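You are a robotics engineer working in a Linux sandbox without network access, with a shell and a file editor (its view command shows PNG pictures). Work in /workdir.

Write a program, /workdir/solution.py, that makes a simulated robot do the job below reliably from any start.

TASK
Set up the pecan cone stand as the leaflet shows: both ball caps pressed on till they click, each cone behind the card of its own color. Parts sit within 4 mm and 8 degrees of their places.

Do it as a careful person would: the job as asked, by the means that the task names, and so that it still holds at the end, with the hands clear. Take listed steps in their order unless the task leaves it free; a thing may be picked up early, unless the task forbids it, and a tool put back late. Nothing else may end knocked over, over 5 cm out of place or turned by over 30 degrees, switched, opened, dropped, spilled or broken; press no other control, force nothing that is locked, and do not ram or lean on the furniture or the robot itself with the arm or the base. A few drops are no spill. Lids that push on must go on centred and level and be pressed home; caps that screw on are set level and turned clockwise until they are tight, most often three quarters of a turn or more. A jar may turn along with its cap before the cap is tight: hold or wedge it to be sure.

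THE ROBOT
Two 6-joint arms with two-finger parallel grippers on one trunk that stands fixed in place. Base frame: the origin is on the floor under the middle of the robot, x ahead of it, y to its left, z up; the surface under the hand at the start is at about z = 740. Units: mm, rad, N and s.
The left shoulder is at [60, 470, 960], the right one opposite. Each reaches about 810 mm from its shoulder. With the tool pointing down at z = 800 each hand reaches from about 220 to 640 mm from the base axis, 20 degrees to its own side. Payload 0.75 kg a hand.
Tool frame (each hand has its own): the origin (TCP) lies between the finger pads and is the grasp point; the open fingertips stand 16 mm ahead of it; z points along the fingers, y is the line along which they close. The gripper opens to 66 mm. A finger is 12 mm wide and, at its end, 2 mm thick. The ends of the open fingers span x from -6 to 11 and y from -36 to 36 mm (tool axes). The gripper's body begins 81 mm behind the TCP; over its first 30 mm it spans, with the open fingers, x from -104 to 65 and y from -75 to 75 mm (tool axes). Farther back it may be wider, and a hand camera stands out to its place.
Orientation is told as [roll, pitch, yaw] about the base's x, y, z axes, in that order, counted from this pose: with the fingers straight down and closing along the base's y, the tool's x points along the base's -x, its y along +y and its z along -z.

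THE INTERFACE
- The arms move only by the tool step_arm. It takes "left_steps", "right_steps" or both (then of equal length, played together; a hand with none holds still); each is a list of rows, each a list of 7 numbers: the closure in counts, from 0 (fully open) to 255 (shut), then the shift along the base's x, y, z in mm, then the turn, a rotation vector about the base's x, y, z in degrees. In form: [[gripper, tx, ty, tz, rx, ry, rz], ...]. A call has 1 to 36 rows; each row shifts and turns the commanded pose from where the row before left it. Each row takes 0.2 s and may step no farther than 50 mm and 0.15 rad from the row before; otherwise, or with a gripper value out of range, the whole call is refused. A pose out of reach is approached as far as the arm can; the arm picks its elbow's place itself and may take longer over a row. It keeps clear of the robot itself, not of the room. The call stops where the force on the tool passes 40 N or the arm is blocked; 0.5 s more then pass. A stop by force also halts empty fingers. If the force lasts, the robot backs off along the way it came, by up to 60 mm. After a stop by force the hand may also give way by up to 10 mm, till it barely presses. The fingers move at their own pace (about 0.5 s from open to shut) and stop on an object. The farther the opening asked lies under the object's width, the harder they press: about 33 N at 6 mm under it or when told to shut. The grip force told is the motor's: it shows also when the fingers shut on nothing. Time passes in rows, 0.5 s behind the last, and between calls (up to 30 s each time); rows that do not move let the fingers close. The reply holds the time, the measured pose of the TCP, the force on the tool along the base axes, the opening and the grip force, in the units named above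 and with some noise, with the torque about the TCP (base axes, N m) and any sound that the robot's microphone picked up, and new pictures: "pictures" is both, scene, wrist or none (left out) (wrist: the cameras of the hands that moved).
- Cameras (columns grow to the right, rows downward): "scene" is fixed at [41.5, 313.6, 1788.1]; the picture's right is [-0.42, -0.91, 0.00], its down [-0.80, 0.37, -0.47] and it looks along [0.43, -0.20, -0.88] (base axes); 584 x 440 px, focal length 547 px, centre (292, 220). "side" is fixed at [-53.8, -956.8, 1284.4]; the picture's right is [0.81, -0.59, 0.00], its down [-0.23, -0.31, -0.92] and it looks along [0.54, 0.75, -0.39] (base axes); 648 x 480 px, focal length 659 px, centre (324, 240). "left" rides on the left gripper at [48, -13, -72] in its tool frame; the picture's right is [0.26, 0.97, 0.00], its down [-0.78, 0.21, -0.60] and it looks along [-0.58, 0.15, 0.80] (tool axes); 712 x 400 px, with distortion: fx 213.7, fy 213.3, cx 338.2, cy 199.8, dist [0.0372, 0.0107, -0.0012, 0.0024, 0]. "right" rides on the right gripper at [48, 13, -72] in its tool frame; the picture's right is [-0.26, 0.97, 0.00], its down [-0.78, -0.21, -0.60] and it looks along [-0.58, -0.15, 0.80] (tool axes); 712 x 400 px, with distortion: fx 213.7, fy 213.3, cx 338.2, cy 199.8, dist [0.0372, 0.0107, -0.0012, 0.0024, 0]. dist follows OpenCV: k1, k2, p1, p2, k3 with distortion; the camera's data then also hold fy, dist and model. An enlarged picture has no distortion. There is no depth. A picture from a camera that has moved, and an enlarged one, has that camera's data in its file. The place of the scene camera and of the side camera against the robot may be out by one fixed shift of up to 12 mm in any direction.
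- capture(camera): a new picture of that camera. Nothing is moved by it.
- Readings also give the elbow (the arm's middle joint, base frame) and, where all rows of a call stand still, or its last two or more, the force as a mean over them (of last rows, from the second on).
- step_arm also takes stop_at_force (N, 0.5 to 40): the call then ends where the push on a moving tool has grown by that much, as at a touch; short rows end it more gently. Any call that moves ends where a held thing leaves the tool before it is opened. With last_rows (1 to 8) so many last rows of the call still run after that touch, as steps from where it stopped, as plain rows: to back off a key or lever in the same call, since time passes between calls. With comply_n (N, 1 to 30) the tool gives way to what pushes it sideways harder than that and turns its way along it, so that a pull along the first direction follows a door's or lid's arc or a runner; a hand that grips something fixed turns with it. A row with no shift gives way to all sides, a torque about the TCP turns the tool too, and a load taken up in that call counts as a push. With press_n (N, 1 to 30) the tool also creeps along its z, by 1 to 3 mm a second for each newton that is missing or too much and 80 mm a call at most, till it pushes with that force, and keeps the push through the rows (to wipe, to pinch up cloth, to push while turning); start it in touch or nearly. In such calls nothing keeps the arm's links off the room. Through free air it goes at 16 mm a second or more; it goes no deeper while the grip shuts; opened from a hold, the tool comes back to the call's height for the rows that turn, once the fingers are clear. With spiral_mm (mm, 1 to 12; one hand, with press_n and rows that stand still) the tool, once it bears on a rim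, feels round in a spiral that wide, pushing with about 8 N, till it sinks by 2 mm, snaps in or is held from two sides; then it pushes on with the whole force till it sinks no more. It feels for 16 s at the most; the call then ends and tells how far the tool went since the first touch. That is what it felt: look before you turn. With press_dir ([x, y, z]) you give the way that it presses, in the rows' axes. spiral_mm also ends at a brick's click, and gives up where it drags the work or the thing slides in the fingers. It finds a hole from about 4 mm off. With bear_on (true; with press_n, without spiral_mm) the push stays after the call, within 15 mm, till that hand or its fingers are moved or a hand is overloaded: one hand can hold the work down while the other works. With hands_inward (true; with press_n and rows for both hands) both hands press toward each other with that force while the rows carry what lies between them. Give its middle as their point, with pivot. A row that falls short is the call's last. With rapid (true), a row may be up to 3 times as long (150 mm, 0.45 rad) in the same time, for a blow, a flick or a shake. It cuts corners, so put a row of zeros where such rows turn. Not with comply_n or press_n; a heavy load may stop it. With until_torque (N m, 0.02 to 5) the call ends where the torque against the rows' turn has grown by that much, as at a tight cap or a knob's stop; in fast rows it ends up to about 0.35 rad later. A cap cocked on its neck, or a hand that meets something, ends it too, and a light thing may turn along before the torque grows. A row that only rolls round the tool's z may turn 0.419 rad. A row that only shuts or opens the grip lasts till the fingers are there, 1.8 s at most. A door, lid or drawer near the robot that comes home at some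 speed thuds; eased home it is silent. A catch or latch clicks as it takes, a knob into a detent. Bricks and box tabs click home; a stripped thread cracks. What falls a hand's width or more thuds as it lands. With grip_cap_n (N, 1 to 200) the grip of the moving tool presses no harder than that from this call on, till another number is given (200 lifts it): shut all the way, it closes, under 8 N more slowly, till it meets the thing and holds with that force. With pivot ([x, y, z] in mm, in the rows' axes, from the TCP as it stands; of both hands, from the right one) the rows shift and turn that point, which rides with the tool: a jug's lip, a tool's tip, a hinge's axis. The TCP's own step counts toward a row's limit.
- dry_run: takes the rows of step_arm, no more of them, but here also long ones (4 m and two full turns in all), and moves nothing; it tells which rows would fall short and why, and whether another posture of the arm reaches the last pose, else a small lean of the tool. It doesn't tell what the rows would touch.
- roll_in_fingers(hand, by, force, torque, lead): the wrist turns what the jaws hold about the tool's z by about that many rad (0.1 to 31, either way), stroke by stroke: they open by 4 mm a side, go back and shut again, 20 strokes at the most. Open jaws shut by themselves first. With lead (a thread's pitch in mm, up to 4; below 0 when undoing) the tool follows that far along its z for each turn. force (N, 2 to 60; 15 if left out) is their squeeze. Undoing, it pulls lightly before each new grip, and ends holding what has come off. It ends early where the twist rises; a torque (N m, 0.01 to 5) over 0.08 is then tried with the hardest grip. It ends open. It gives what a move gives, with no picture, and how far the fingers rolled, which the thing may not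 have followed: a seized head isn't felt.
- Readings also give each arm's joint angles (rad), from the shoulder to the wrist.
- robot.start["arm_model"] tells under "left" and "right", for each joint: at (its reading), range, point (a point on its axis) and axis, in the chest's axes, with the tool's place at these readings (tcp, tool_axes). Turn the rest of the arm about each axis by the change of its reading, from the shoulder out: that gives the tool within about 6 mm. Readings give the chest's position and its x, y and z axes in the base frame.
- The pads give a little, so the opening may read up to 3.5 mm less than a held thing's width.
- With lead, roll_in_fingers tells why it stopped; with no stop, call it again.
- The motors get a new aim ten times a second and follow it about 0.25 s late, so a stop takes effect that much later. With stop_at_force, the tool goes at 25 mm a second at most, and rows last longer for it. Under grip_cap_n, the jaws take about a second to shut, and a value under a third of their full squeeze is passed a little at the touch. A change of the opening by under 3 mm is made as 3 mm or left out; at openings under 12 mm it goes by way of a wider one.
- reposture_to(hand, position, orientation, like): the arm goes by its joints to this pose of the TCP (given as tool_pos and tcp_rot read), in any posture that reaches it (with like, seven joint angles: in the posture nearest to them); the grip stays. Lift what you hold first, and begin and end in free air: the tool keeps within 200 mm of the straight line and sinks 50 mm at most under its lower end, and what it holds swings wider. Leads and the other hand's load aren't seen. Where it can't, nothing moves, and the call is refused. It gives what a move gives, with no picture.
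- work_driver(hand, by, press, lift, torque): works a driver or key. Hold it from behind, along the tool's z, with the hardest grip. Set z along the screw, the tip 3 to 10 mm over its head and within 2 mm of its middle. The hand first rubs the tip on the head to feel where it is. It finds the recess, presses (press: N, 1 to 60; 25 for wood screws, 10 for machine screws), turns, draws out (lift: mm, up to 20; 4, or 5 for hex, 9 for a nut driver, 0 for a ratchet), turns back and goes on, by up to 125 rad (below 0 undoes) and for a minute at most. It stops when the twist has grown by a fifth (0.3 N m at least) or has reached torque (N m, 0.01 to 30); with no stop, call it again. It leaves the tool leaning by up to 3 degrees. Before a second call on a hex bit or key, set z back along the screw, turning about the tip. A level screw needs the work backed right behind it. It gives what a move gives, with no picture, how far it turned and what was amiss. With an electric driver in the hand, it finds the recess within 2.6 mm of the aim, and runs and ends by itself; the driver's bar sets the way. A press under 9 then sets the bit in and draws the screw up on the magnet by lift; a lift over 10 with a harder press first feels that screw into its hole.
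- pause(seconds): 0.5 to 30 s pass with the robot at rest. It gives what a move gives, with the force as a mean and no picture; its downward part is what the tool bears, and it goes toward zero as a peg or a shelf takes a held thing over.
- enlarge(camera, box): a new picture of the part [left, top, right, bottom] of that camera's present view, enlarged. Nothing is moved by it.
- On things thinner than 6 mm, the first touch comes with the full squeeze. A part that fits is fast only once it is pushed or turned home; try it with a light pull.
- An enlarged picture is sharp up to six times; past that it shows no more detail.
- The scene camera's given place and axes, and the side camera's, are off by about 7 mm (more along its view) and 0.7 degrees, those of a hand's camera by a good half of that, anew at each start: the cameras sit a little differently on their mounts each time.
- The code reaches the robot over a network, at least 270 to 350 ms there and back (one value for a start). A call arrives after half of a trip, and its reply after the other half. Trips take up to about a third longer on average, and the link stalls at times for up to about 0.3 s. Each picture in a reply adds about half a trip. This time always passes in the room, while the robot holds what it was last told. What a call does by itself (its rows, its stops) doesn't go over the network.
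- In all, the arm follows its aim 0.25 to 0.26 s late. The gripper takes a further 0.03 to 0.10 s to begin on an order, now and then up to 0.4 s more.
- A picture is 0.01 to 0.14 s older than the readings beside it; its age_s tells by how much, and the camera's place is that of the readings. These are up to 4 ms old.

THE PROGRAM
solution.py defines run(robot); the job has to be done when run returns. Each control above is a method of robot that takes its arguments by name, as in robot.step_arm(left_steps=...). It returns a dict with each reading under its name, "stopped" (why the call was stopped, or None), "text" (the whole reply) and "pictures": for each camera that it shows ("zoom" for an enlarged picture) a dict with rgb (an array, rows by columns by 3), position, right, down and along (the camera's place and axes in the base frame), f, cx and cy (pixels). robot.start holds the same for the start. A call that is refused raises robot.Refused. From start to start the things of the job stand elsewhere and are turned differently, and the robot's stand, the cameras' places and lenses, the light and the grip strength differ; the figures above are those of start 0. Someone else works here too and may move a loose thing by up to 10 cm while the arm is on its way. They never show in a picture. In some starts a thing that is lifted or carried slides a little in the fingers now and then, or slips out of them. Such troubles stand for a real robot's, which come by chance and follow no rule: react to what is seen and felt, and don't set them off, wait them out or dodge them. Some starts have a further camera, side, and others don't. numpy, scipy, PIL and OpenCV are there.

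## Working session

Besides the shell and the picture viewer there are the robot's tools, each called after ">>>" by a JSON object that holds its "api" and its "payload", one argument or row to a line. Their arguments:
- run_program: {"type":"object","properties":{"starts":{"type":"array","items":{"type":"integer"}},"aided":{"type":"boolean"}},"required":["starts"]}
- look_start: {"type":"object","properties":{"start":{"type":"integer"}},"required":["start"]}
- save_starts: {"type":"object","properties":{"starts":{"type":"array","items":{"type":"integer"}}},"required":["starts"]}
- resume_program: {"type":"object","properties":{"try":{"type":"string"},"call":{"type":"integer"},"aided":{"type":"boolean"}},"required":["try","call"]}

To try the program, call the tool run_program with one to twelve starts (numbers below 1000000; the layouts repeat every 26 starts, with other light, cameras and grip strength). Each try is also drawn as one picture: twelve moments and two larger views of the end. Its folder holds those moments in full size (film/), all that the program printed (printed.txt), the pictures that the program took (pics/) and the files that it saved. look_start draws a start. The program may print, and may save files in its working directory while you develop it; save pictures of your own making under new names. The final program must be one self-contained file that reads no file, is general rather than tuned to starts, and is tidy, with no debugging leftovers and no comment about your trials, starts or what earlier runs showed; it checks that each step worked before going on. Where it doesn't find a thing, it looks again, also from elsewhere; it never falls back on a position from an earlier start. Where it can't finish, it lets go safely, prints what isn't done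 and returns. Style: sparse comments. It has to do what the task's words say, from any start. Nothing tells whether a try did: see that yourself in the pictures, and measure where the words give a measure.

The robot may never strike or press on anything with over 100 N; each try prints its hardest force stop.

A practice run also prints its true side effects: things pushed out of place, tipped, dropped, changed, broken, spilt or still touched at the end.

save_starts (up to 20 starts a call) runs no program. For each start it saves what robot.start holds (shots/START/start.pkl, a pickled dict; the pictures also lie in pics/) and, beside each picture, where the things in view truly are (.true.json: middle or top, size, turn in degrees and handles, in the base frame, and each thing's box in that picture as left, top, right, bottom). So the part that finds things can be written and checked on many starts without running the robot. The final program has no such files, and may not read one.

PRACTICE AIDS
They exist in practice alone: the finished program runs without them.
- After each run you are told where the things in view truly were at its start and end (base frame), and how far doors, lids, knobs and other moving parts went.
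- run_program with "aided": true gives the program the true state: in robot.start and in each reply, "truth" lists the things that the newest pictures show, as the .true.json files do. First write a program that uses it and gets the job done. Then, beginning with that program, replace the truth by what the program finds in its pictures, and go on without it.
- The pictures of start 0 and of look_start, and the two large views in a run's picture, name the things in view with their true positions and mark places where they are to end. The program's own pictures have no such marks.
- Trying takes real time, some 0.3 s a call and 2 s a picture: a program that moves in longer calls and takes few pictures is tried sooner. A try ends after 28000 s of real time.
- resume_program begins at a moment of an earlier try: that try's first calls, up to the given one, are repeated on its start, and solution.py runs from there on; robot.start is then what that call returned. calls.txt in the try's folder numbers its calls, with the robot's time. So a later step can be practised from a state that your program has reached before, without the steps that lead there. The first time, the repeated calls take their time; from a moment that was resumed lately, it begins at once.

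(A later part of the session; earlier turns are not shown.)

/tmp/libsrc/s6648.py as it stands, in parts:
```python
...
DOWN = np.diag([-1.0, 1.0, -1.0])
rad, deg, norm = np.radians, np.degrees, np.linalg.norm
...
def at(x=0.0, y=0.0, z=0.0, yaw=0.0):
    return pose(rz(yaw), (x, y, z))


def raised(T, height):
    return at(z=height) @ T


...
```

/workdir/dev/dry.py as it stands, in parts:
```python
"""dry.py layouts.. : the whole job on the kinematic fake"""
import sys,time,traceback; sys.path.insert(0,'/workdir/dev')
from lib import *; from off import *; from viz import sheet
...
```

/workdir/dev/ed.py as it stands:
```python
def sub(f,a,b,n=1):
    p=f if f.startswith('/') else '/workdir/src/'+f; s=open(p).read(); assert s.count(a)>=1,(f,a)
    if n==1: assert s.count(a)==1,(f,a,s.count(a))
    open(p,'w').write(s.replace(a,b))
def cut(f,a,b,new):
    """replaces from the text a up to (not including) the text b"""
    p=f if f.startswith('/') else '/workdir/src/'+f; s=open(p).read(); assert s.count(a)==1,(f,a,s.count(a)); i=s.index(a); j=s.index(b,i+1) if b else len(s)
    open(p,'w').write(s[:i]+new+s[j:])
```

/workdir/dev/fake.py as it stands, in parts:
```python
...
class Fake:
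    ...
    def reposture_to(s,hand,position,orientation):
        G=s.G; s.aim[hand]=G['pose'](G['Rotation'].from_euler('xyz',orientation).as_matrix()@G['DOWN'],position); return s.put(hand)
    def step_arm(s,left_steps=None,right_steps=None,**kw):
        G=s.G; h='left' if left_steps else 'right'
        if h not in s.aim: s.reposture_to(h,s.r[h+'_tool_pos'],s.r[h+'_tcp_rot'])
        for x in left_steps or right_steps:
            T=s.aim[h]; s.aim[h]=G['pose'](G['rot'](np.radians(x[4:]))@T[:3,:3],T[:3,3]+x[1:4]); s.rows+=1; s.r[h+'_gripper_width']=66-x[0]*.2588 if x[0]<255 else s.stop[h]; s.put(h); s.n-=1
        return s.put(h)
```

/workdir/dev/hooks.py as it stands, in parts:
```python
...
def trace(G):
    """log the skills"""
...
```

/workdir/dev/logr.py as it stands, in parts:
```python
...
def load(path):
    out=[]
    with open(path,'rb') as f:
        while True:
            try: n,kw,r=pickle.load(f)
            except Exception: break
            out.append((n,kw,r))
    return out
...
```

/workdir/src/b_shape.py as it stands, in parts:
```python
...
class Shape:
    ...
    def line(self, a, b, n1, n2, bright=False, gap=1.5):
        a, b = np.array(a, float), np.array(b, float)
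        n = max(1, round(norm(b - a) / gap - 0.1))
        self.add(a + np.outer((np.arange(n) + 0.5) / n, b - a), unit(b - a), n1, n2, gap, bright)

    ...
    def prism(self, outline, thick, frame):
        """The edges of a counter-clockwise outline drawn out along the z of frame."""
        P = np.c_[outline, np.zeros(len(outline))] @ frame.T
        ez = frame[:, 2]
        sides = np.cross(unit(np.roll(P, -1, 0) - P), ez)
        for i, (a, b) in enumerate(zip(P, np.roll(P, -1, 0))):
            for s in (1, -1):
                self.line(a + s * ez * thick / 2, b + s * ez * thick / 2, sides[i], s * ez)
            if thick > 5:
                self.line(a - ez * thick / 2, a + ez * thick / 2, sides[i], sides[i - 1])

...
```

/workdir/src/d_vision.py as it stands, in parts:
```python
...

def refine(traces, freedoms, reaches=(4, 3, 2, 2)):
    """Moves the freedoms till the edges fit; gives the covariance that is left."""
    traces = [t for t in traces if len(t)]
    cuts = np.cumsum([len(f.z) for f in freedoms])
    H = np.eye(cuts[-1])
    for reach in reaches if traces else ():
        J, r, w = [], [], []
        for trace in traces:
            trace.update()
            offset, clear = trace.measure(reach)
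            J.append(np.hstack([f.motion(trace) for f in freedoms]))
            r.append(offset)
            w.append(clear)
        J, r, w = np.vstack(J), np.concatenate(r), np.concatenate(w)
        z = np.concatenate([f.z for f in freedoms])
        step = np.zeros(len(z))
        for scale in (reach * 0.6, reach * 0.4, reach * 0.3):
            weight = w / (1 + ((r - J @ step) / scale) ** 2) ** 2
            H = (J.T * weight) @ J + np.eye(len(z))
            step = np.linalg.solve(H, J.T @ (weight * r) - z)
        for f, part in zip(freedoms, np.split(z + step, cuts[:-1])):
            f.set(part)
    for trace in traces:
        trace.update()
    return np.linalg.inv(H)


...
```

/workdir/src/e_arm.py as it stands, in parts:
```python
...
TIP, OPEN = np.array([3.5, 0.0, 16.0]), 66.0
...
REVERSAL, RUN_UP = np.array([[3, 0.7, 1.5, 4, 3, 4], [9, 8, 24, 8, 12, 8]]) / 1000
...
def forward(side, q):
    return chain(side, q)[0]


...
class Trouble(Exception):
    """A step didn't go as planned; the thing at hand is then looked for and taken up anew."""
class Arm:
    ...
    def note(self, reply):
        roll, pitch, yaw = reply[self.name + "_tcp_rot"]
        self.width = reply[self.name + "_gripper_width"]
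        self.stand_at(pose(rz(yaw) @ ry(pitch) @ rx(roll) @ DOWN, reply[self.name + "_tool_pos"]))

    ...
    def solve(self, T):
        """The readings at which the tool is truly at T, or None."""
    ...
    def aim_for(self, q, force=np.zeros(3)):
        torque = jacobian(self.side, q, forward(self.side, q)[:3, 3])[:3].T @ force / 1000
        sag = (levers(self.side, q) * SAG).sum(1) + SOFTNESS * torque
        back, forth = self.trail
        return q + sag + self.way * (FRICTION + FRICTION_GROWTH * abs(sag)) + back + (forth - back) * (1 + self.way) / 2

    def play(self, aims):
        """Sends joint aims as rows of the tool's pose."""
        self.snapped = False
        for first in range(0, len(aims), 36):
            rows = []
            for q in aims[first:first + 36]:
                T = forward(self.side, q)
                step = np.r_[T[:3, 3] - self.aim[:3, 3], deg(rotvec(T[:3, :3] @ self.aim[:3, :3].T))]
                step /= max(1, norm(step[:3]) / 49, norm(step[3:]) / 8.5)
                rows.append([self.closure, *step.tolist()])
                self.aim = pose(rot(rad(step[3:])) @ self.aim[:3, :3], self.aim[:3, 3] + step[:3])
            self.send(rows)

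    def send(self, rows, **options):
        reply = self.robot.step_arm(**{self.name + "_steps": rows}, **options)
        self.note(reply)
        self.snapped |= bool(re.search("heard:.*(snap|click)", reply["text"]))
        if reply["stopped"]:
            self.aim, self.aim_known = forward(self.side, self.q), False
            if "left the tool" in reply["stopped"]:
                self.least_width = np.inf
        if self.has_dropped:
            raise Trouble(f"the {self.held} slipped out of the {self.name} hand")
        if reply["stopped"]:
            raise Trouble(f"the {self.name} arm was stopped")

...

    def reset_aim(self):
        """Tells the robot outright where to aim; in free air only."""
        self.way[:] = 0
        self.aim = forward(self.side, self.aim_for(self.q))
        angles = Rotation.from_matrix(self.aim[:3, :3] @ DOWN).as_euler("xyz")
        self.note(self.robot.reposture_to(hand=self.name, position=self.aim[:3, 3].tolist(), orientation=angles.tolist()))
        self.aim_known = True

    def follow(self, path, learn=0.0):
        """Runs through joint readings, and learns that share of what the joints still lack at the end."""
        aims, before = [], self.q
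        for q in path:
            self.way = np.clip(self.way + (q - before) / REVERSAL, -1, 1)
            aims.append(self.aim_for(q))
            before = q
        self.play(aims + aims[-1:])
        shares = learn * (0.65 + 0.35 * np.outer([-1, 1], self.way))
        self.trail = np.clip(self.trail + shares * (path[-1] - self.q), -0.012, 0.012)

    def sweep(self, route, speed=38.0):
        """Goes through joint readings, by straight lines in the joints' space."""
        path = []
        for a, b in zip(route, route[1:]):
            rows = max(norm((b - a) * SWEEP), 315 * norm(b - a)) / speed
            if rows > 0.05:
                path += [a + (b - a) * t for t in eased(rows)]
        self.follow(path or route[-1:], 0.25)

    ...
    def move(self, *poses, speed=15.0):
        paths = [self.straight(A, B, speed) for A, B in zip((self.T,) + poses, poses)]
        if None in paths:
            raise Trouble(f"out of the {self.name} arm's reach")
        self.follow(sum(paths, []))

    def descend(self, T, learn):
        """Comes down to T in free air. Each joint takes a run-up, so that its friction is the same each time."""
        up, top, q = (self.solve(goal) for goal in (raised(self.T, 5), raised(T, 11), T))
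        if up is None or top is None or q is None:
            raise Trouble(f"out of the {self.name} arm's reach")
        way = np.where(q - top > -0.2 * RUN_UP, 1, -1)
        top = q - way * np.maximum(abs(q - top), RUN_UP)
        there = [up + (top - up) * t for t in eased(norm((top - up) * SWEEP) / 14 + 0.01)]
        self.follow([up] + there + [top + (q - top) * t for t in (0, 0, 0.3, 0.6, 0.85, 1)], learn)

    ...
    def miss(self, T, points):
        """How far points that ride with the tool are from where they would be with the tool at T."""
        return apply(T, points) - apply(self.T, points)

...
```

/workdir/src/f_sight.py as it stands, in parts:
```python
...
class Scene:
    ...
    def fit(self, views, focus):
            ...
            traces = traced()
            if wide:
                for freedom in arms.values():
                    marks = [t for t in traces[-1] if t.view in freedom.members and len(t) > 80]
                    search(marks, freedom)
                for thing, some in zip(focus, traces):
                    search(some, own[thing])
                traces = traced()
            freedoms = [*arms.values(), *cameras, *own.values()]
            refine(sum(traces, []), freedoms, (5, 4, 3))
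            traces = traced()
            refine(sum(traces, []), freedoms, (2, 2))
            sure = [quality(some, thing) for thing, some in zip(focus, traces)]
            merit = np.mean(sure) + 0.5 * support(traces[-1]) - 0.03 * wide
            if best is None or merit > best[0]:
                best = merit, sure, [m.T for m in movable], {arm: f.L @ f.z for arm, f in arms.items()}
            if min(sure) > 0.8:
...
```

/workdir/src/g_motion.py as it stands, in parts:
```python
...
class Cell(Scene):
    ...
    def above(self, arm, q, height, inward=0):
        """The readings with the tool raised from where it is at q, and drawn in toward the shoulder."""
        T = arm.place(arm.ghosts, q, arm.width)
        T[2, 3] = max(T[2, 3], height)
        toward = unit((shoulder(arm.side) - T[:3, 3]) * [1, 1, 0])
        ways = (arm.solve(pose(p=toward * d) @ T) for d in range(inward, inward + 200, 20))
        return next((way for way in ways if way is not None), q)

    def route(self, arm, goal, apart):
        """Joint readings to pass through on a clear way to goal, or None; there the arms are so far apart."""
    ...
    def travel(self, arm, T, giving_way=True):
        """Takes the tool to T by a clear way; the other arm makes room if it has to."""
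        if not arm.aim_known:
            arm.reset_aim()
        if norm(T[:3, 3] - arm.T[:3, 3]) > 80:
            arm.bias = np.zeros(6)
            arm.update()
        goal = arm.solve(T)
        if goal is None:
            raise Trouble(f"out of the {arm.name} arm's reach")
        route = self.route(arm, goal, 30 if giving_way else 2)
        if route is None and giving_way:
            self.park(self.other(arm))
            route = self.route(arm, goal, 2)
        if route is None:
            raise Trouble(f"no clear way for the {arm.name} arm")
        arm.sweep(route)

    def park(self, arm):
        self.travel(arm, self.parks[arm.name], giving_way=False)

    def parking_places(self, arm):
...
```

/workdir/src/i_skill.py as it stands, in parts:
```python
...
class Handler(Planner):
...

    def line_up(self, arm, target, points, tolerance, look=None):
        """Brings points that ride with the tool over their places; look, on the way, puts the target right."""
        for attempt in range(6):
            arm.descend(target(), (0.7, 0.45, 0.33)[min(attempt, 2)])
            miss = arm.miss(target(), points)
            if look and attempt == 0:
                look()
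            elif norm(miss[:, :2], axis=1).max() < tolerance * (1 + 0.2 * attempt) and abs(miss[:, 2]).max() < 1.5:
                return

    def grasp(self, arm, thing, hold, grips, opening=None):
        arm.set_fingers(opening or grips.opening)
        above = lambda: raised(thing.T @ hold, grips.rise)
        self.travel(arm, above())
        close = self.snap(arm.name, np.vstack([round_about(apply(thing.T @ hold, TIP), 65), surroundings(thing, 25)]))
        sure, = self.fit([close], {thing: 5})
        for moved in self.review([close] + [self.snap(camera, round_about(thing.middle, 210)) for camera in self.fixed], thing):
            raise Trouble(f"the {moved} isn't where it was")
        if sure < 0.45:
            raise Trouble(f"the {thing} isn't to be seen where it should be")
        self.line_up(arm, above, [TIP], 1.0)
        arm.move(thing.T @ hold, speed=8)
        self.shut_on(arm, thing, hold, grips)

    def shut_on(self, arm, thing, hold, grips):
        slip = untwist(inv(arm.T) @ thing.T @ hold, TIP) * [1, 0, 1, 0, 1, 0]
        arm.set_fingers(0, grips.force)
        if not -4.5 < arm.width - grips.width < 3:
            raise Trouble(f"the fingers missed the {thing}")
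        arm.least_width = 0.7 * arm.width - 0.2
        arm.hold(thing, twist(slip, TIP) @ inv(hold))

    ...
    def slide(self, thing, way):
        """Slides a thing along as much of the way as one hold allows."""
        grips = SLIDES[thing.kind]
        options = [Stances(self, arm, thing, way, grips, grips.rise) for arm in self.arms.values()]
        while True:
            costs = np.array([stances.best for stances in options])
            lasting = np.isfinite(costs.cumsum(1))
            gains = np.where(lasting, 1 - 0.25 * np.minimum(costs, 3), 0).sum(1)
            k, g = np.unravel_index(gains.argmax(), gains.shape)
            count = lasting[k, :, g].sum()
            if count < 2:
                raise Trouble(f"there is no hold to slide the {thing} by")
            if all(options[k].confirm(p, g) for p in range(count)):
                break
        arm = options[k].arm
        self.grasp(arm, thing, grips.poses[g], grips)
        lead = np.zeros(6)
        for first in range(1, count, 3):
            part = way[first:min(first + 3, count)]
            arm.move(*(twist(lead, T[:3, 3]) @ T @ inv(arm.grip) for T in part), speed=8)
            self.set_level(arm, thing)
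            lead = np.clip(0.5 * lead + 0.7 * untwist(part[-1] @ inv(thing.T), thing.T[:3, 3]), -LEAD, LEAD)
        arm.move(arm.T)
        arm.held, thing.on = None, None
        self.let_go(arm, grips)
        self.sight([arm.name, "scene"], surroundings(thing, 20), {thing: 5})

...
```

```bash
cd /workdir; for r in 030_start0 030_start37 030_start27 030_start30; do echo == $r; awk '/put_up .* ball cap/{p=1} p{print} /CHECKPOINT|TROUBLE/{p=0}' runs/$r/dev.txt | grep -v "^ " | grep -v "descend" | cut -c1-190 | head -48; done
```

```text
== 030_start0
[314] put_up right left ball cap
[318] look38 right0.86,scene0.90,side0.84 cap 0.61 d[0.5 0.5 0.2] [-0.2  0.1 -0. ] | base 0.87 d[0.  0.5 0. ] [ 0.  -0.   0.1] rb[0.9 0.6 0.6]0.20 1.7s
[322] look39 right0.84,scene0.90,side0.82 cap 0.63 d[-0.4  0.1 -0.5] [ 0.  -0.1  0. ] | base 0.86 d[0. 0. 0.] [ 0. -0. -0.] rb[0.7 0.8 0.5]0.17 1.6s
[326] move miss [-1.8 -2.6 -3.4] [-0.8  0.3  0.1] z 871.0 F [4.9, 10.1, 9.4]
[327] move miss [-0.9 -3.7 -6.3] [-1.1  0.6  0.1] z 865.9 F [-0.9, -1.6, 6.9]
[328] push (9, 9, 9) at [320.9  19.3 865.4] F [4.0, 6.1, 8.9] w 21.9 
[329] push (13, 13, 13) at [320.4  19.  863.6] F [6.0, 11.0, 14.3] w 21.9 
[330] push (16, 16, 16) at [320.8  18.6 862.7] F [4.9, 8.6, 18.7] w 21.9 
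[331] push (19, 19, 19) at [319.6  18.1 859.1] F [4.7, 9.2, 19.3] w 21.7 
[332] push (0, 0) at [319.6  18.6 859.1] F [-1.5, 0.0, 4.8] w 21.9 
[333] set_fingers 36 -> 35.7
[334] move miss [-0.1 -1.1  0.6] [-0.1  0.1 -0.2] z 891.1 F [0.7, 2.0, -5.0]
[335] set_fingers 7 -> 7.6
[337] move miss [ 0.4 -0.5 -0.3] [-0.   0.1 -0. ] z 876.1 F [0.3, 2.7, 3.9]
[338] push (9, 9, 9) at [319.1  14.9 871.9] F [-0.3, 0.8, 2.7] w 7.6 
[339] push (13, 13, 13) at [315.9  11.5 857. ] F [1.9, 4.4, 3.5] w 7.0 
[340] push (0, 0) at [315.9  10.8 856.3] F [-2.9, -5.1, 1.1] w 7.8 
[341] move miss [-1.  -2.3  2.1] [-0.2  0.  -0.1] z 879.3 F [0.6, 3.4, -4.7]
[341] TROUBLE the left ball cap doesn't click
[361] put_up right left ball cap
[365] look41 right0.80,scene0.87,side0.83 cap 0.68 d[0.1 0.6 0.9] [-0.1  0.3  0.1] | base 0.83 d[-0.2 -0.1  0. ] [ 0.  -0.   0.2] rb[0.7 0.6 0.6]0.25 1.9s
[369] look42 right0.86,scene0.95,side0.81 cap 0.77 d[ 0.1 -0.2  0.1] [-0.2 -0.1  0. ] | base 0.87 d[-0.1 -0.4  0. ] [ 0. -0.  0.] rb[0.7 0.6 0.4]0.39 1.4s
[373] move miss [-1.  -0.8 -3.5] [-0.   0.  -0.2] z 869.7 F [0.8, 1.5, 6.8]
[374] move miss [-0.7 -0.3 -3.2] [ 0.  -0.1 -0.2] z 861.4 F [0.7, -0.4, 6.1]
[375] push (9, 9, 9) at [323.2  16.5 861.3] F [3.2, 6.4, 8.0] w 22.4 
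[376] push (13, 13, 13) at [323.1  16.4 861.1] F [2.4, 5.4, 13.1] w 22.4 
[377] !! None ['heard: snap']
[377] push (16, 16, 16) at [322.3  16.2 859.9] F [0.8, 1.6, 17.1] w 22.4 SNAP
[378] push (0, 0) at [322.1  16.3 860. ] F [-6.6, -11.4, 1.0] w 22.4 
[379] set_fingers 36 -> 35.5
[380] move miss [-1.  -0.8  2.1] [ 0.1 -0.1 -0.1] z 892.7 F [1.8, 2.8, -4.3]
[383] look43 right0.89,scene0.91,side0.81 cap 0.86 d[0.  0.5 0.9] [-0.1  0.1 -0.3] rb[0.7 0.3 0.6]0.13 1.7s
[383] holds True left ball cap off [0.  0.1 1.1] tilt 0.2
[383] CHECKPOINT left ball cap wall 967s
[395] put_up right right ball cap
[400] look45 right0.38,scene0.09,side0.16 cap 0.84 d[-1.5 -0.2 -2.6] [ 0.2 -0.4  0.2] | base 0.06 d[0.3 0.8 0. ] [ 0.  -0.  -0.9] rb[ 0.1  0.2 -1.1]0.30 2.1s
[400] TROUBLE the base isn't to be seen where it should be
== 030_start37
[293] put_up right left ball cap
[297] look39 right0.76,scene0.85,side0.85 cap 0.75 d[ 0.1  0.1 -0.2] [-0.2 -0.1  0.1] | base 0.83 d[ 0. -0.  0.] [ 0.  -0.  -0.1] rb[ 0.3 -0.1 -1.3]0.18 1.6s
[301] look40 right0.73,scene0.85,side0.83 cap 0.77 d[ 0.3 -0.2  0. ] [0.1 0.1 0. ] | base 0.80 d[0.1 0.1 0. ] [ 0. -0.  0.] rb[ 0.5 -0.1 -0.8]0.18 1.6s
[303] move miss [ 0.4 -0.4  0.3] [-0. -0. -0.] z 865.2 F [0.4, 1.1, 3.3]
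[304] move miss [ 0.4 -0.5 -2.7] [-0.1  0.1 -0. ] z 860.2 F [2.2, 2.2, 10.2]
[305] push (9, 9, 9) at [285.6  33.2 860. ] F [3.2, 7.1, 13.0] w 22.2 
[306] !! None ['heard: snap']
[306] push (13, 13, 13) at [285.4  33.  858.8] F [3.8, 6.4, 16.9] w 22.2 SNAP
[307] push (0, 0) at [285.5  32.9 859. ] F [-2.7, -7.1, 5.5] w 22.2 
[308] set_fingers 36 -> 36.3
[309] move miss [-0.4 -0.9  0.9] [-0.   0.   0.2] z 890.0 F [1.6, 2.5, -4.9]
[312] look41 right0.76,scene0.80,side0.83 cap 0.86 d[ 0.  -0.   0.1] [ 0.   0.  -0.2] rb[ 0.2  0.1 -1. ]0.27 0.8s
[312] holds True left ball cap off [ 0.1 -0.5  0.1] tilt 0.1
[312] CHECKPOINT left ball cap wall 818s
[353] put_up right right ball cap
[357] look45 right0.78,scene0.81,side0.82 cap 0.75 d[0.6 1.6 2.1] [-1.   0.2  0.1] | base 0.78 d[ 0.  -0.2  0. ] [-0.   0.   0.2] rb[0.5 1.4 0. ]0.37 2.0s
[361] look46 right0.77,scene0.83,side0.81 cap 0.76 d[-0.1 -0.3 -0.3] [ 0.3 -0.1 -0.1] | base 0.79 d[ 0.1 -0.2  0. ] [-0.   0.  -0.1] rb[ 0.5  1.1 -0.1]0.21 1.8s
[363] move miss [-0.5 -0.7 -2.1] [-0.1  0.3 -0.2] z 862.6 F [1.3, 0.4, 5.7]
[364] move miss [-0.2 -0.4 -1.9] [-0.2  0.2 -0. ] z 854.3 F [2.1, 1.4, 6.5]
[365] push (9, 9, 9) at [497.5 -36.2 853.6] F [5.4, 4.2, 10.6] w 22.6 
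[366] push (13, 13, 13) at [497.2 -36.3 853. ] F [-1.5, -1.9, 14.0] w 22.6 
[367] push (16, 16, 16) at [497.1 -36.2 852.8] F [0.6, 1.0, 20.2] w 22.2 
[368] push (19, 19, 19) at [497.1 -36.3 852.6] F [2.3, 2.4, 25.2] w 22.2 
[369] push (22, 22, 22) at [497.4 -36.2 852.3] F [9.4, 7.9, 32.9] w 22.2 
[370] !! stopped in row 3 (right hand): the force on the tool passed its limit at 41 N (the readings are from after the stop); the commanded pose is now the measured one ['stops so far: 1, t
[370] TROUBLE the right arm was stopped
[382] put_up right right ball cap
[383] !! None ['stops so far: 1, the hardest at 41 N']
[384] !! None ['stops so far: 1, the hardest at 41 N']
[387] look47 right0.82,scene0.84,side0.83 cap 0.73 d[0.2 1.3 0.2] [-0.3  0.   0. ] | base 0.81 d[0.1 0.5 0. ] [ 0. -0.  0.] rb[ 0.6  0.9 -0.7]0.15 2.0s
[388] !! None ['stops so far: 1, the hardest at 41 N']
[391] look48 right0.82,scene0.86,side0.83 cap 0.78 d[-0.  -0.3  0.8] [0.1 0.1 0.1] | base 0.82 d[-0.2 -0.1  0. ] [ 0.  -0.   0.1] rb[ 0.6  1.1 -0.8]0.24 2.2s
[392] !! None ['stops so far: 1, the hardest at 41 N']
[393] !! None ['stops so far: 1, the hardest at 41 N']
[393] move miss [ 1.9 -1.3  0.6] [ 0.1 -0.1 -0.3] z 858.3 F [0.6, 2.1, 2.9]
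[394] !! None ['stops so far: 1, the hardest at 41 N']
[394] move miss [-0.5 -0.8 -3. ] [-0.   0.1 -0.2] z 853.9 F [-1.4, -1.6, 5.4]
[395] !! None ['stops so far: 1, the hardest at 41 N']
[395] push (9, 9, 9) at [494.6 -32.1 853.4] F [-7.1, -7.0, 7.6] w 22.2 
[396] !! None ['stops so far: 1, the hardest at 41 N']
[396] push (13, 13, 13) at [494.4 -31.9 852.6] F [-0.6, -1.0, 14.8] w 22.2 
[397] !! None ['stops so far: 1, the hardest at 41 N']
[397] push (16, 16, 16) at [495.  -31.9 852.5] F [4.5, 6.0, 22.0] w 22.2 
[398] !! None ['stops so far: 1, the hardest at 41 N']
[398] push (19, 19, 19) at [494.8 -31.9 852.3] F [-6.3, -6.0, 24.3] w 22.2 
[399] !! None ['stops so far: 1, the hardest at 41 N']
[399] push (22, 22, 22) at [495.5 -31.9 852.1] F [2.5, 3.8, 31.3] w 22.2 
[400] !! None ['stops so far: 1, the hardest at 41 N']
== 030_start27
[253] put_up right left ball cap
[257] look34 right0.76,scene0.86,side0.94 cap 0.74 d[-1.5 -0.   1.7] [-0.6  0.1 -0.1] | base 0.83 d[-0.2 -0.3  0. ] [-0.  -0.   0.1] rb[-1.1 -0.6 -0.7]0.26 1.9s
[261] look35 right0.75,scene0.85,side0.93 cap 0.78 d[ 0.2 -0.1 -0.6] [ 0.4 -0.1  0.2] | base 0.85 d[-0.1 -0.2  0. ] [-0.   0.  -0.1] rb[-0.7 -0.6 -0.9]0.09 2.1s
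[264] move miss [1.4 0.3 1.9] [ 0.  -0.3 -0. ] z 861.4 F [-4.7, -10.9, 0.8]
[265] move miss [ 0.1 -1.3 -4.1] [-0.3  0.1  0.1] z 859.2 F [0.3, 2.6, 9.5]
[266] push (9, 9, 9) at [274.9  36.4 859.3] F [-2.3, -6.5, 8.2] w 22.4 
[267] !! None ['heard: snap']
[267] push (13, 13, 13) at [273.8  36.2 857.7] F [-0.2, -2.4, 10.9] w 22.4 SNAP
[268] push (0, 0) at [273.6  36.2 857.7] F [3.1, 7.3, 5.6] w 22.4 
[269] set_fingers 36 -> 36.4
[270] move miss [ 0.4 -0.9 -1.2] [-0.4 -0.2  0. ] z 893.1 F [1.8, 2.8, -4.5]
[273] look36 right0.77,scene0.84,side0.92 cap 0.87 d[-0.6 -0.1  0.3] [ 0.2 -0.1  0.1] rb[-1.  -0.6 -0.6]0.23 0.8s
[273] holds True left ball cap off [-0.3 -0.2  0.3] tilt 0.3
[273] CHECKPOINT left ball cap wall 721s
[284] put_up right right ball cap
[288] look38 right0.71,scene0.89,side0.92 cap 0.84 d[-3.  -1.6  2.9] [ 0.4 -0.6  0.1] | base 0.82 d[ 0.4  0.5 -0. ] [-0.  0.  0.] rb[-0.8  0.4  0.3]0.38 0.7s
[292] look39 right0.70,scene0.84,side0.93 cap 0.87 d[ 0.9 -0.1 -0.7] [-0.1  0.2  0.1] | base 0.78 d[0. 0. 0.] [-0. -0. -0.] rb[-0.6  0.   0.2]0.29 1.7s
[294] move miss [2.6 0.6 1.8] [-0.1 -0.  -0.2] z 862.7 F [1.1, 0.8, 3.0]
[295] move miss [-1.3  0.8 -4.6] [-0.3  0.3  0. ] z 861.1 F [-9.3, -11.0, 4.1]
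[296] push (9, 9, 9) at [494.3 -14.4 860.6] F [-4.7, -4.7, 10.4] w 22.1 
[297] !! None ['heard: snap']
[297] push (13, 13, 13) at [492.7 -14.3 858. ] F [1.9, 1.4, 13.9] w 22.1 SNAP
[298] push (0, 0) at [492.3 -14.  858.1] F [-9.0, -10.8, 4.0] w 22.0 
[299] set_fingers 36 -> 36.0
[300] move miss [ 0.1 -0.6 -0.4] [-0.2  0.1 -0.2] z 891.0 F [1.8, 3.5, -5.7]
[303] look40 right0.71,scene0.87,side0.92 cap 0.88 d[ 0.6 -0.2 -0. ] [ 0.2 -0.1  0.2] rb[-1.   0.2  0. ]0.37 0.8s
[303] holds True right ball cap off [ 0.5  0.  -0. ] tilt 0.3
[303] CHECKPOINT right ball cap wall 792s
== 030_start30
[313] put_up right left ball cap
[318] look38 right0.83,scene0.89,side0.88 cap 0.91 d[-0.3 -0.1  2.4] [-0.2  0.1  0.1] | base 0.87 d[ 0.1 -0.5 -0. ] [-0.   0.   0.1] rb[-0.8 -0.2  0.6]0.11 0.9s
[322] look39 right0.80,scene0.90,side0.89 cap 0.91 d[-0.2 -0.2 -0.8] [ 0.1  0.1 -0. ] | base 0.86 d[ 0. -0. -0.] [ 0. -0. -0.] rb[-0.9 -0.3  0.6]0.12 0.4s
[325] move miss [0.3 0.8 2.2] [ 0.1 -0.1 -0.1] z 863.5 F [0.0, -0.2, 1.5]
[326] move miss [-1.3  0.5 -3.7] [-0.2  0.2 -0. ] z 861.3 F [0.5, -0.8, 11.3]
[327] push (9, 9, 9) at [316.6  42.  860.7] F [4.9, 7.8, 12.3] w 22.4 
[328] push (13, 13, 13) at [315.8  42.1 859.9] F [4.2, 6.6, 15.9] w 22.1 
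[329] !! None ['heard: snap']
[329] push (16, 16, 16) at [314.5  41.3 854.5] F [3.6, 8.5, 18.2] w 22.1 SNAP
[330] push (0, 0) at [314.8  41.4 854.6] F [0.6, 0.3, 8.1] w 22.1 
[331] set_fingers 36 -> 36.0
[332] move miss [-1.7 -3.2 -3.5] [-0.9  0.3  0. ] z 894.2 F [-0.6, 0.7, -4.8]
[335] look40 right0.81,scene0.86,side0.87 cap 0.94 d[ 0.3 -0.4  0.6] [ 0.1 -0.2 -0.2] rb[-0.6 -0.2  0.7]0.22 0.9s
[335] holds True left ball cap off [-0.3 -0.2  0.6] tilt 0.2
[335] CHECKPOINT left ball cap wall 783s
[345] put_up right right ball cap
[349] look42 right0.82,scene0.75,side0.84 cap 0.59 d[-2.2 -0.5  1.7] [-0.1 -0.3 -0.2] | base 0.82 d[-0.   0.3  0. ] [-0.   0.  -0.1] rb[ 0.  -0.1  0.6]0.03 1.9s
[353] look43 right0.78,scene0.75,side0.88 cap 0.73 d[ 3.3  2.  -1. ] [-0.2  0.5  0.1] | base 0.81 d[-0.1 -0.2  0. ] [-0.  0.  0.] rb[-0.4 -0.1  0.7]0.11 1.6s
[359] move miss [3.5 0.6 4.3] [ 0.6 -0.5 -0.1] z 863.1 F [-2.5, -2.7, 3.9]
[360] move miss [-0.6  0.7 -3.3] [-0.1 -0.   0.1] z 862.6 F [-1.3, -0.8, 7.8]
[361] push (9, 9, 9) at [532.   18.  862.1] F [3.9, 4.8, 11.7] w 22.4 
[362] !! None ['heard: snap']
[362] push (13, 13, 13) at [529.7  17.8 858.9] F [-0.5, -2.3, 14.7] w 22.4 SNAP
[363] push (0, 0) at [529.6  17.7 859.1] F [-7.3, -7.1, 4.5] w 22.1 
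[364] set_fingers 36 -> 36.0
[365] move miss [-1.4 -0.4 -2.3] [-0.   0.3  0.1] z 896.5 F [1.2, 0.5, -6.6]
[368] look44 right0.86,scene0.76,side0.85 cap 0.83 d[-0.7 -0.8  0.6] [ 0.1 -0.2 -0. ] rb[ 0.3 -0.1  0.7]0.14 0.8s
[368] holds True right ball cap off [ 0.2 -0.3  0.4] tilt 0.2
[368] CHECKPOINT right ball cap wall 858s
```

```bash
cd /workdir; awk '/^\[312\] CHECK/{p=1} p{print} /CHECKPOINT right ball cap/{p=0}' runs/030_start37/dev.txt | grep -v "^ " | grep -v "stops so far: ., the hardest at .. N'\]$" | cut -c1-200
```

```text
[312] CHECKPOINT left ball cap wall 818s
[312] grasp right cap at [ 362. -289.  740.] lean 20
[313] set_fingers 36 -> 36.3
[316] look42 right0.94 cap 0.84 d[ 1.  -0.1  0. ] [0. 0. 0.] rb[1.7 0.3 1.8]0.36 0.5s
[318] review [('red cone', [409.0, 271.0, 753.0], True)]
[318] TROUBLE the red cone isn't where it was
[318] recover ...
[328] review [('red cone', [402.0, 256.0, 753.0], True)]
[328] recover lost []
[328] grasp right cap at [ 363. -289.  740.] lean 20
[329] set_fingers 36 -> 36.3
[331] look43 right0.65 cap 0.00 d[0.8 1.9 0. ] [ 0.  0. -0.] rb[ 1.3 -0.4  0. ]0.07 0.7s
[333] review [('cap', [329.0, -365.0, 751.0], True)]
[333] TROUBLE the cap isn't where it was
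[333] recover ...
[343] review []
[343] recover lost []
[343] grasp right cap at [ 329. -365.  740.] lean 20
[344] set_fingers 36 -> 36.3
[346] look44 right0.91 cap 0.90 d[-1.8 -0.7  0. ] [ 0.  0. -0.] rb[-0.9  0.4  4.1]0.18 0.4s
[348] review []
[349] descend miss [ 0.8  0.3 -0.9] [ 0.  -0.2  0.1] z 796.8 way [ 1.  1.  1.  1. -1. -1.]
[350] move miss [3.5 1.2 2.2] [ 0.  -0.8 -0.3] z 758.6 F [-4.4, -1.0, 4.1]
[351] set_fingers 0 -> 22.6
[352] move miss [1.8 1.  0.9] [ 0.  -0.5 -0.2] z 770.4 F [3.0, -0.1, -6.3]
[353] move miss [1.5 0.3 0.8] [-0.  -0.4 -0.1] z 794.5 F [3.3, 1.1, -5.6]
[353] put_up right right ball cap
[357] look45 right0.78,scene0.81,side0.82 cap 0.75 d[0.6 1.6 2.1] [-1.   0.2  0.1] | base 0.78 d[ 0.  -0.2  0. ] [-0.   0.   0.2] rb[0.5 1.4 0. ]0.37 2.0s
[358] descend miss [-1.   0.5  0.9] [0.1 0.2 0.2] z 868.4 way [ 1.  1.  1.  1. -1. -1.]
[361] look46 right0.77,scene0.83,side0.81 cap 0.76 d[-0.1 -0.3 -0.3] [ 0.3 -0.1 -0.1] | base 0.79 d[ 0.1 -0.2  0. ] [-0.   0.  -0.1] rb[ 0.5  1.1 -0.1]0.21 1.8s
[362] descend miss [ 0.3 -0.3  0.2] [0.  0.1 0.2] z 869.3 way [ 1.  1.  1.  1. -1. -1.]
[363] move miss [-0.5 -0.7 -2.1] [-0.1  0.3 -0.2] z 862.6 F [1.3, 0.4, 5.7]
[364] move miss [-0.2 -0.4 -1.9] [-0.2  0.2 -0. ] z 854.3 F [2.1, 1.4, 6.5]
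[365] push (9, 9, 9) at [497.5 -36.2 853.6] F [5.4, 4.2, 10.6] w 22.6 
[366] push (13, 13, 13) at [497.2 -36.3 853. ] F [-1.5, -1.9, 14.0] w 22.6 
[367] push (16, 16, 16) at [497.1 -36.2 852.8] F [0.6, 1.0, 20.2] w 22.2 
[368] push (19, 19, 19) at [497.1 -36.3 852.6] F [2.3, 2.4, 25.2] w 22.2 
[369] push (22, 22, 22) at [497.4 -36.2 852.3] F [9.4, 7.9, 32.9] w 22.2 
[370] !! stopped in row 3 (right hand): the force on the tool passed its limit at 41 N (the readings are from after the stop); the commanded pose is now the measured one ['stops so far: 1, the hardest
[370] TROUBLE the right arm was stopped
[370] recover ...
[382] review []
[382] recover lost []
[382] put_up right right ball cap
[387] look47 right0.82,scene0.84,side0.83 cap 0.73 d[0.2 1.3 0.2] [-0.3  0.   0. ] | base 0.81 d[0.1 0.5 0. ] [ 0. -0.  0.] rb[ 0.6  0.9 -0.7]0.15 2.0s
[388] descend miss [1.6 0.6 3.4] [ 0.2 -0.2  0.1] z 865.4 way [ 1.  1.  1. -1. -1.  1.]
[391] look48 right0.82,scene0.86,side0.83 cap 0.78 d[-0.  -0.3  0.8] [0.1 0.1 0.1] | base 0.82 d[-0.2 -0.1  0. ] [ 0.  -0.   0.1] rb[ 0.6  1.1 -0.8]0.24 2.2s
[392] descend miss [ 0.1  0.5 -1.2] [ 0.  -0.  -0.1] z 869.2 way [ 1.  1.  1. -1. -1.  1.]
[393] move miss [ 1.9 -1.3  0.6] [ 0.1 -0.1 -0.3] z 858.3 F [0.6, 2.1, 2.9]
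[394] move miss [-0.5 -0.8 -3. ] [-0.   0.1 -0.2] z 853.9 F [-1.4, -1.6, 5.4]
[395] push (9, 9, 9) at [494.6 -32.1 853.4] F [-7.1, -7.0, 7.6] w 22.2 
[396] push (13, 13, 13) at [494.4 -31.9 852.6] F [-0.6, -1.0, 14.8] w 22.2 
[397] push (16, 16, 16) at [495.  -31.9 852.5] F [4.5, 6.0, 22.0] w 22.2 
[398] push (19, 19, 19) at [494.8 -31.9 852.3] F [-6.3, -6.0, 24.3] w 22.2 
[399] push (22, 22, 22) at [495.5 -31.9 852.1] F [2.5, 3.8, 31.3] w 22.2 
[400] push (25, 25, 25) at [495.5 -31.9 852. ] F [-4.8, -4.3, 34.4] w 22.2 
[401] !! stopped in row 2 (right hand): the force on the tool passed its limit at 43 N (the readings are from after the stop); the commanded pose is now the measured one ['stops so far: 2, the hardest
[401] TROUBLE the right arm was stopped
[401] recover ...
[413] review []
[413] recover lost []
[413] lay [ 258. -440.  740.]
[417] look49 right0.87,scene0.96,side0.00 cap 0.87 d[-0.2  0.1  0.1] [-0.  -0.1 -0. ] rb[0. 0. 0.]0.00 0.3s
[418] descend miss [0.1 0.1 0.4] [-0.  -0.1  0.2] z 766.5 way [ 1.  1.  1.  1. -1. -1.]
[419] move miss [ 2.1 -1.2 -1.2] [-0.2 -0.2  0.1] z 754.0 F [2.5, -1.5, 8.7]
[420] set_fingers 36 -> 35.5
[421] move miss [ 0.  -0.3  0.1] [0.2 0.1 0.1] z 788.9 F [4.6, -1.0, -6.8]
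[422] look50 right0.88 cap 0.88 d[-0.4  0.8  0. ] [0. 0. 0.] rb[ 0.2 -0.5  3.9]0.02 0.4s
[422] grasp right cap at [ 258. -439.  740.] lean 20
[423] set_fingers 36 -> 36.3
[425] look51 right0.87 cap 0.87 d[0.3 1.3 0. ] [0. 0. 0.] rb[-0.1 -0.2  0.9]0.01 0.1s
[427] review []
[428] descend miss [-0.1 -1.2 -0.7] [ 0.2  0.  -0.1] z 799.1 way [ 1.  1.  1. -1. -1.  1.]
[429] descend miss [-1.2  0.6 -0.3] [-0.1  0.3  0.2] z 798.6 way [ 1.  1.  1. -1. -1.  1.]
[430] descend miss [-0.2  0.5  0. ] [-0.1 -0.4  0.2] z 798.3 way [ 1.  1.  1. -1. -1.  1.]
[431] move miss [ 0.5 -0.7 -0.5] [-0.  -0.3 -0.1] z 763.9 F [1.6, 0.9, 4.1]
[432] set_fingers 0 -> 22.2
[433] move miss [-0.3 -0.9  0.8] [-0.1  0.1 -0.2] z 775.7 F [4.0, 0.9, -5.3]
[434] move miss [2.6 1.1 0.7] [ 0.3 -0.3  0.1] z 800.0 F [0.9, -2.3, -6.1]
[434] put_up right right ball cap
[438] look52 right0.74,scene0.85,side0.81 cap 0.41 d[ 0.4  0.2 -0.1] [-0.1 -0.   0. ] | base 0.76 d[0.1 0.2 0. ] [ 0.  0. -0.] rb[0.4 0.5 0.1]0.17 2.0s
[438] TROUBLE the cap isn't to be seen where it should be
[438] recover ...
[449] review []
[449] recover lost []
[449] put_up right right ball cap
[454] look53 right0.76,scene0.81,side0.81 cap 0.68 d[0.6 0.5 0. ] [ 0.  -0.1 -0. ] | base 0.77 d[0.2 0.  0. ] [ 0.  -0.   0.1] rb[0.7 1.  0.1]0.14 2.1s
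[455] descend miss [-0.2  1.   1.6] [ 0.3 -0.1 -0. ] z 875.5 way [ 1.  1.  1.  1. -1. -1.]
[458] look54 right0.78,scene0.84,side0.81 cap 0.67 d[-0.1 -0.2 -0. ] [-0. -0.  0.] | base 0.77 d[-0.  -0.1  0. ] [ 0. -0. -0.] rb[0.9 0.7 0. ]0.11 2.1s
[459] descend miss [0.2 0.1 0.8] [ 0.1 -0.1  0.2] z 875.8 way [ 1.  1.  1.  1. -1. -1.]
[460] move miss [-0.3 -0.8 -3.3] [-0.1  0.1  0.1] z 870.8 F [-0.7, -1.1, 5.9]
[461] move miss [ 0.  -0.6 -4.3] [-0.2  0.1 -0. ] z 863.8 F [-2.7, -3.5, 5.7]
[462] push (9, 9, 9) at [499.3 -32.2 863.5] F [8.3, 7.2, 10.6] w 22.2 
[463] push (13, 13, 13) at [498.3 -32.4 863.1] F [-0.3, 1.0, 14.1] w 22.2 
[464] push (16, 16, 16) at [496.  -32.  859.7] F [6.3, 6.4, 17.0] w 22.2 SNAP
[465] push (0, 0) at [495.7 -32.  859.9] F [-7.1, -5.1, 2.5] w 22.2 
[466] set_fingers 36 -> 36.3
[467] move miss [-0.3  1.2  1.1] [ 0.3 -0.   0.2] z 890.7 F [3.5, 3.0, -4.7]
[470] look55 right0.78,scene0.83,side0.83 cap 0.82 d[-0.4  0.3  0.7] [ 0.   0.  -0.2] rb[ 0.4  1.  -0.2]0.14 0.9s
[470] holds True right ball cap off [-0.1  0.3  0.7] tilt 0.1
[470] CHECKPOINT right ball cap wall 1161s
```

```bash
cd /workdir; cp -r src /tmp/src_030; cat > /tmp/fix1.py <<'EOF'
import sys; sys.path.insert(0,'/workdir/dev')
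from ed import *
# A: aim
sub('e_arm.py','''        self.width = reply[self.name + "_gripper_width"]
''','''        self.width, self.joints = reply[self.name + "_gripper_width"], list(reply[self.name + "_joint angles"])
        self.load = reply[self.name + "_contact_force"][2]
''')
cut('e_arm.py','    def reset_aim(self):','    def follow(','''    def reset_aim(self):
        """Tells the robot outright where to aim, since the sum of many rows drifts; in free air only."""
        if not self.aim_known:
            self.way[:] = 0
        aim = self.aim if self.aim_known else forward(self.side, self.aim_for(self.q))
        angles = Rotation.from_matrix(aim[:3, :3] @ DOWN).as_euler("xyz").tolist()
        with suppress(self.robot.Refused):
            reply = self.robot.reposture_to(hand=self.name, position=aim[:3, 3].tolist(), orientation=angles, like=self.joints)
            self.aim, self.aim_known = aim, True
            self.heed(reply)

''')
sub('e_arm.py','''        reply = self.robot.step_arm(**{self.name + "_steps": rows}, **options)
        self.note(reply)
''','''        self.heed(self.robot.step_arm(**{self.name + "_steps": rows}, **options))

    def heed(self, reply):
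        self.note(reply)
''')
sub('e_arm.py','''        self.snapped = False
        for first''','''        for first''')
sub('e_arm.py','self.follow(path or route[-1:], 0.25)','self.follow(path or route[-1:])')
sub('g_motion.py','''        if norm(T[:3, 3] - arm.T[:3, 3]) > 80:
            arm.bias''','''        far = norm(T[:3, 3] - arm.T[:3, 3]) > 80
        if far:
            arm.bias''')
sub('g_motion.py','''        arm.sweep(route)

''','''        arm.sweep(route)
        if far:
            arm.reset_aim()

''')
# G: descend
cut('e_arm.py','    def descend(self','        there = ','''    def descend(self, T, onward, learn):
        """Comes down to T in free air. Each joint takes a run-up, so that its friction is as on the way onward."""
        goals = [self.solve(goal) for goal in (raised(self.T, 5), raised(T, 11), T, raised(T, -onward))]
        if any(q is None for q in goals):
            raise Trouble(f"out of the {self.name} arm's reach")
        up, top, q, end = goals
        way = np.where(end - q > -0.2 * REVERSAL, 1, -1)
        top = q - way * np.maximum(way * (q - top), RUN_UP)
''')
sub('i_skill.py','''tolerance, look=None):''','''tolerance, onward=10, look=None):''')
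sub('i_skill.py','arm.descend(target(), (0.7','arm.descend(target(), onward, (0.7')
sub('i_skill.py','''        self.line_up(arm, above, [TIP], 1.0)
        arm.move(thing.T @ hold, speed=8)
        self.shut_on(arm, thing, hold, grips)
''','''        goal = aim = thing.T @ hold
        for tolerance in (2.2, 3, 4):
            self.line_up(arm, above, [TIP], 1.0, grips.rise)
            arm.move(aim, speed=8)
            if norm(arm.miss(goal, TIP)) < tolerance:
                return self.shut_on(arm, thing, hold, grips)
            aim = at(*np.clip(0.7 * arm.miss(goal, TIP), -2.5, 2.5)) @ goal
            arm.move(above(), speed=10)
        raise Trouble(f"the fingers don't get down round the {thing}")
''')
# G: swell
sub('d_vision.py','''def refine(traces''','''class Swell:
    """Shading makes round things look a little thicker or thinner than they are, which mustn't pass for distance."""

    z = np.zeros(1)

    def __init__(self, view):
        self.view = view

    def set(self, z):
        pass

    def motion(self, trace):
        rounded = np.array([t.kind in ("cap", "cone", "post") for t in trace.things])[trace.owner]
        return (0.5 * (trace.view is self.view) * rounded * trace.view.f / trace.depth)[:, None]


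def refine(traces''')
sub('f_sight.py','freedoms = [*arms.values(), *cameras, *own.values()]','freedoms = [*arms.values(), *cameras, *own.values(), *map(Swell, views)]')
# D: prism
sub('b_shape.py','self.line(a + s * ez * thick / 2, b + s * ez * thick / 2, sides[i], s * ez)','self.line(a + s * ez * thick / 2, b + s * ez * thick / 2, s * ez, sides[i])')
EOF
python3 /tmp/fix1.py; python3 - <<'EOF'
import sys; sys.path.insert(0,'/workdir/dev')
from logr import load
L=load('/workdir/runs/030_start37/log.pkl')
print(L[0][2].keys()); 
for n,kw,r in L:
    if n=='reposture_to': print(kw, {k:v for k,v in r.items() if k!='pictures'}); break
EOF
cat dev/logr.py
```

```text
dict_keys(['stopped', 'text', 'time_s', 'left_tool_pos', 'left_tcp_rot', 'left_contact_force', 'left_moment', 'left_gripper_width', 'left_grip_force', 'left_joint angles', 'left_elbow', 'right_tool_pos', 'right_tcp_rot', 'right_contact_force', 'right_moment', 'right_gripper_width', 'right_grip_force', 'right_joint angles', 'right_elbow', 'chest position', 'chest axes', 'pictures', 'arm_model'])
{'hand': 'left', 'position': [317.5491542094129, 154.26390070627136, 1078.0798623732064], 'orientation': [-0.006265786802156852, -0.0033358686415791983, -0.00297779662402476]} {'stopped': None, 'text': 'time_s: 1.2\nleft_tool_pos: [317.4, 154.3, 1069.4]\nleft_tcp_rot: [0.013, 0.014, -0.003]\nleft_contact_force: [-3.2, 3.1, -4.0]\nleft_moment: [-0.13, -0.2, 0.0]\nleft_gripper_width: 65.9\nleft_grip_force: 0.1\nleft_joint angles: [0.887, 0.18, 0.0, 1.309, 0.002, 1.672, 0.881]\nleft_elbow: [131.1, 383.0, 1245.0]\nright_tool_pos: [328.0, -129.7, 1003.2]\nright_tcp_rot: [-0.012, 0.009, 0.003]\nright_contact_force: [-1.8, -2.1, -1.1]\nright_moment: [0.14, -0.22, -0.03]\nright_gripper_width: 65.9\nright_grip_force: 0.1\nright_joint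 angles: [0.904, 0.271, 0.0, 1.401, 0.0, 1.485, 0.899]\nright_elbow: [145.0, -361.9, 1233.1]\nchest position: [0.2, -0.0, 960.2]\nchest axes: [[1.0, 0.0, 0.0], [0.0, 1.0, 0.0], [0.0, 0.0, 1.0]]', 'time_s': 1.2, 'left_tool_pos': [317.4, 154.3, 1069.4], 'left_tcp_rot': [0.013, 0.014, -0.003], 'left_contact_force': [-3.2, 3.1, -4.0], 'left_moment': [-0.13, -0.2, 0.0], 'left_gripper_width': 65.9, 'left_grip_force': 0.1, 'left_joint angles': [0.887, 0.18, 0.0, 1.309, 0.002, 1.672, 0.881], 'left_elbow': [131.1, 383.0, 1245.0], 'right_tool_pos': [328.0, -129.7, 1003.2], 'right_tcp_rot': [-0.012, 0.009, 0.003], 'right_contact_force': [-1.8, -2.1, -1.1], 'right_moment': [0.14, -0.22, -0.03], 'right_gripper_width': 65.9, 'right_grip_force': 0.1, 'right_joint angles': [0.904, 0.271, 0.0, 1.401, 0.0, 1.485, 0.899], 'right_elbow': [145.0, -361.9, 1233.1], 'chest position': [0.2, -0.0, 960.2], 'chest axes': [[1.0, 0.0, 0.0], [0.0, 1.0, 0.0], [0.0, 0.0, 1.0]]}
import pickle,time,numpy as np,cv2
class Log:
    """wraps the robot and records each call"""
    def __init__(s,robot,name='log.pkl'):
        s.r=robot; s.f=open(name,'wb'); s.Refused=robot.Refused; s.start=robot.start; s.n=0; s.lastmove=s.last=robot.start; s.put('start',{},robot.start)
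    def put(s,name,kw,r,note=None):
        r=dict(r); pics={}
        for c,p in (r.get('pictures') or {}).items():
            p=dict(p); p['png']=cv2.imencode('.png',p.pop('rgb'))[1]; pics[c]=p
        r['pictures']=pics
        pickle.dump((name,kw,r),s.f); s.f.flush()
    def note(s,**kw):
        pickle.dump(('note',kw,{}),s.f); s.f.flush()
    def __getattr__(s,name):
        def call(**kw):
            r=getattr(s.r,name)(**kw); s.n+=1; s.put(name,kw,r); s.last=r
            if 'left_tool_pos' in r: s.lastmove=r
            odd=[l for l in r.get('text','').split('\n') if l and not l.startswith(('time_s','left_','right_','chest','left j','right j'))]
            if name!='enlarge' and (odd or r.get('stopped')):
                with open('dev.txt','a') as f: print(f'[{s.n}] !!',r.get('stopped'),odd,file=f)
            return r
        return call
def load(path):
    out=[]
    with open(path,'rb') as f:
        while True:
            try: n,kw,r=pickle.load(f)
            except Exception: break
            out.append((n,kw,r))
    return out
def pic(p):
    p=dict(p); p['rgb']=cv2.imdecode(p['png'],1); return p
```

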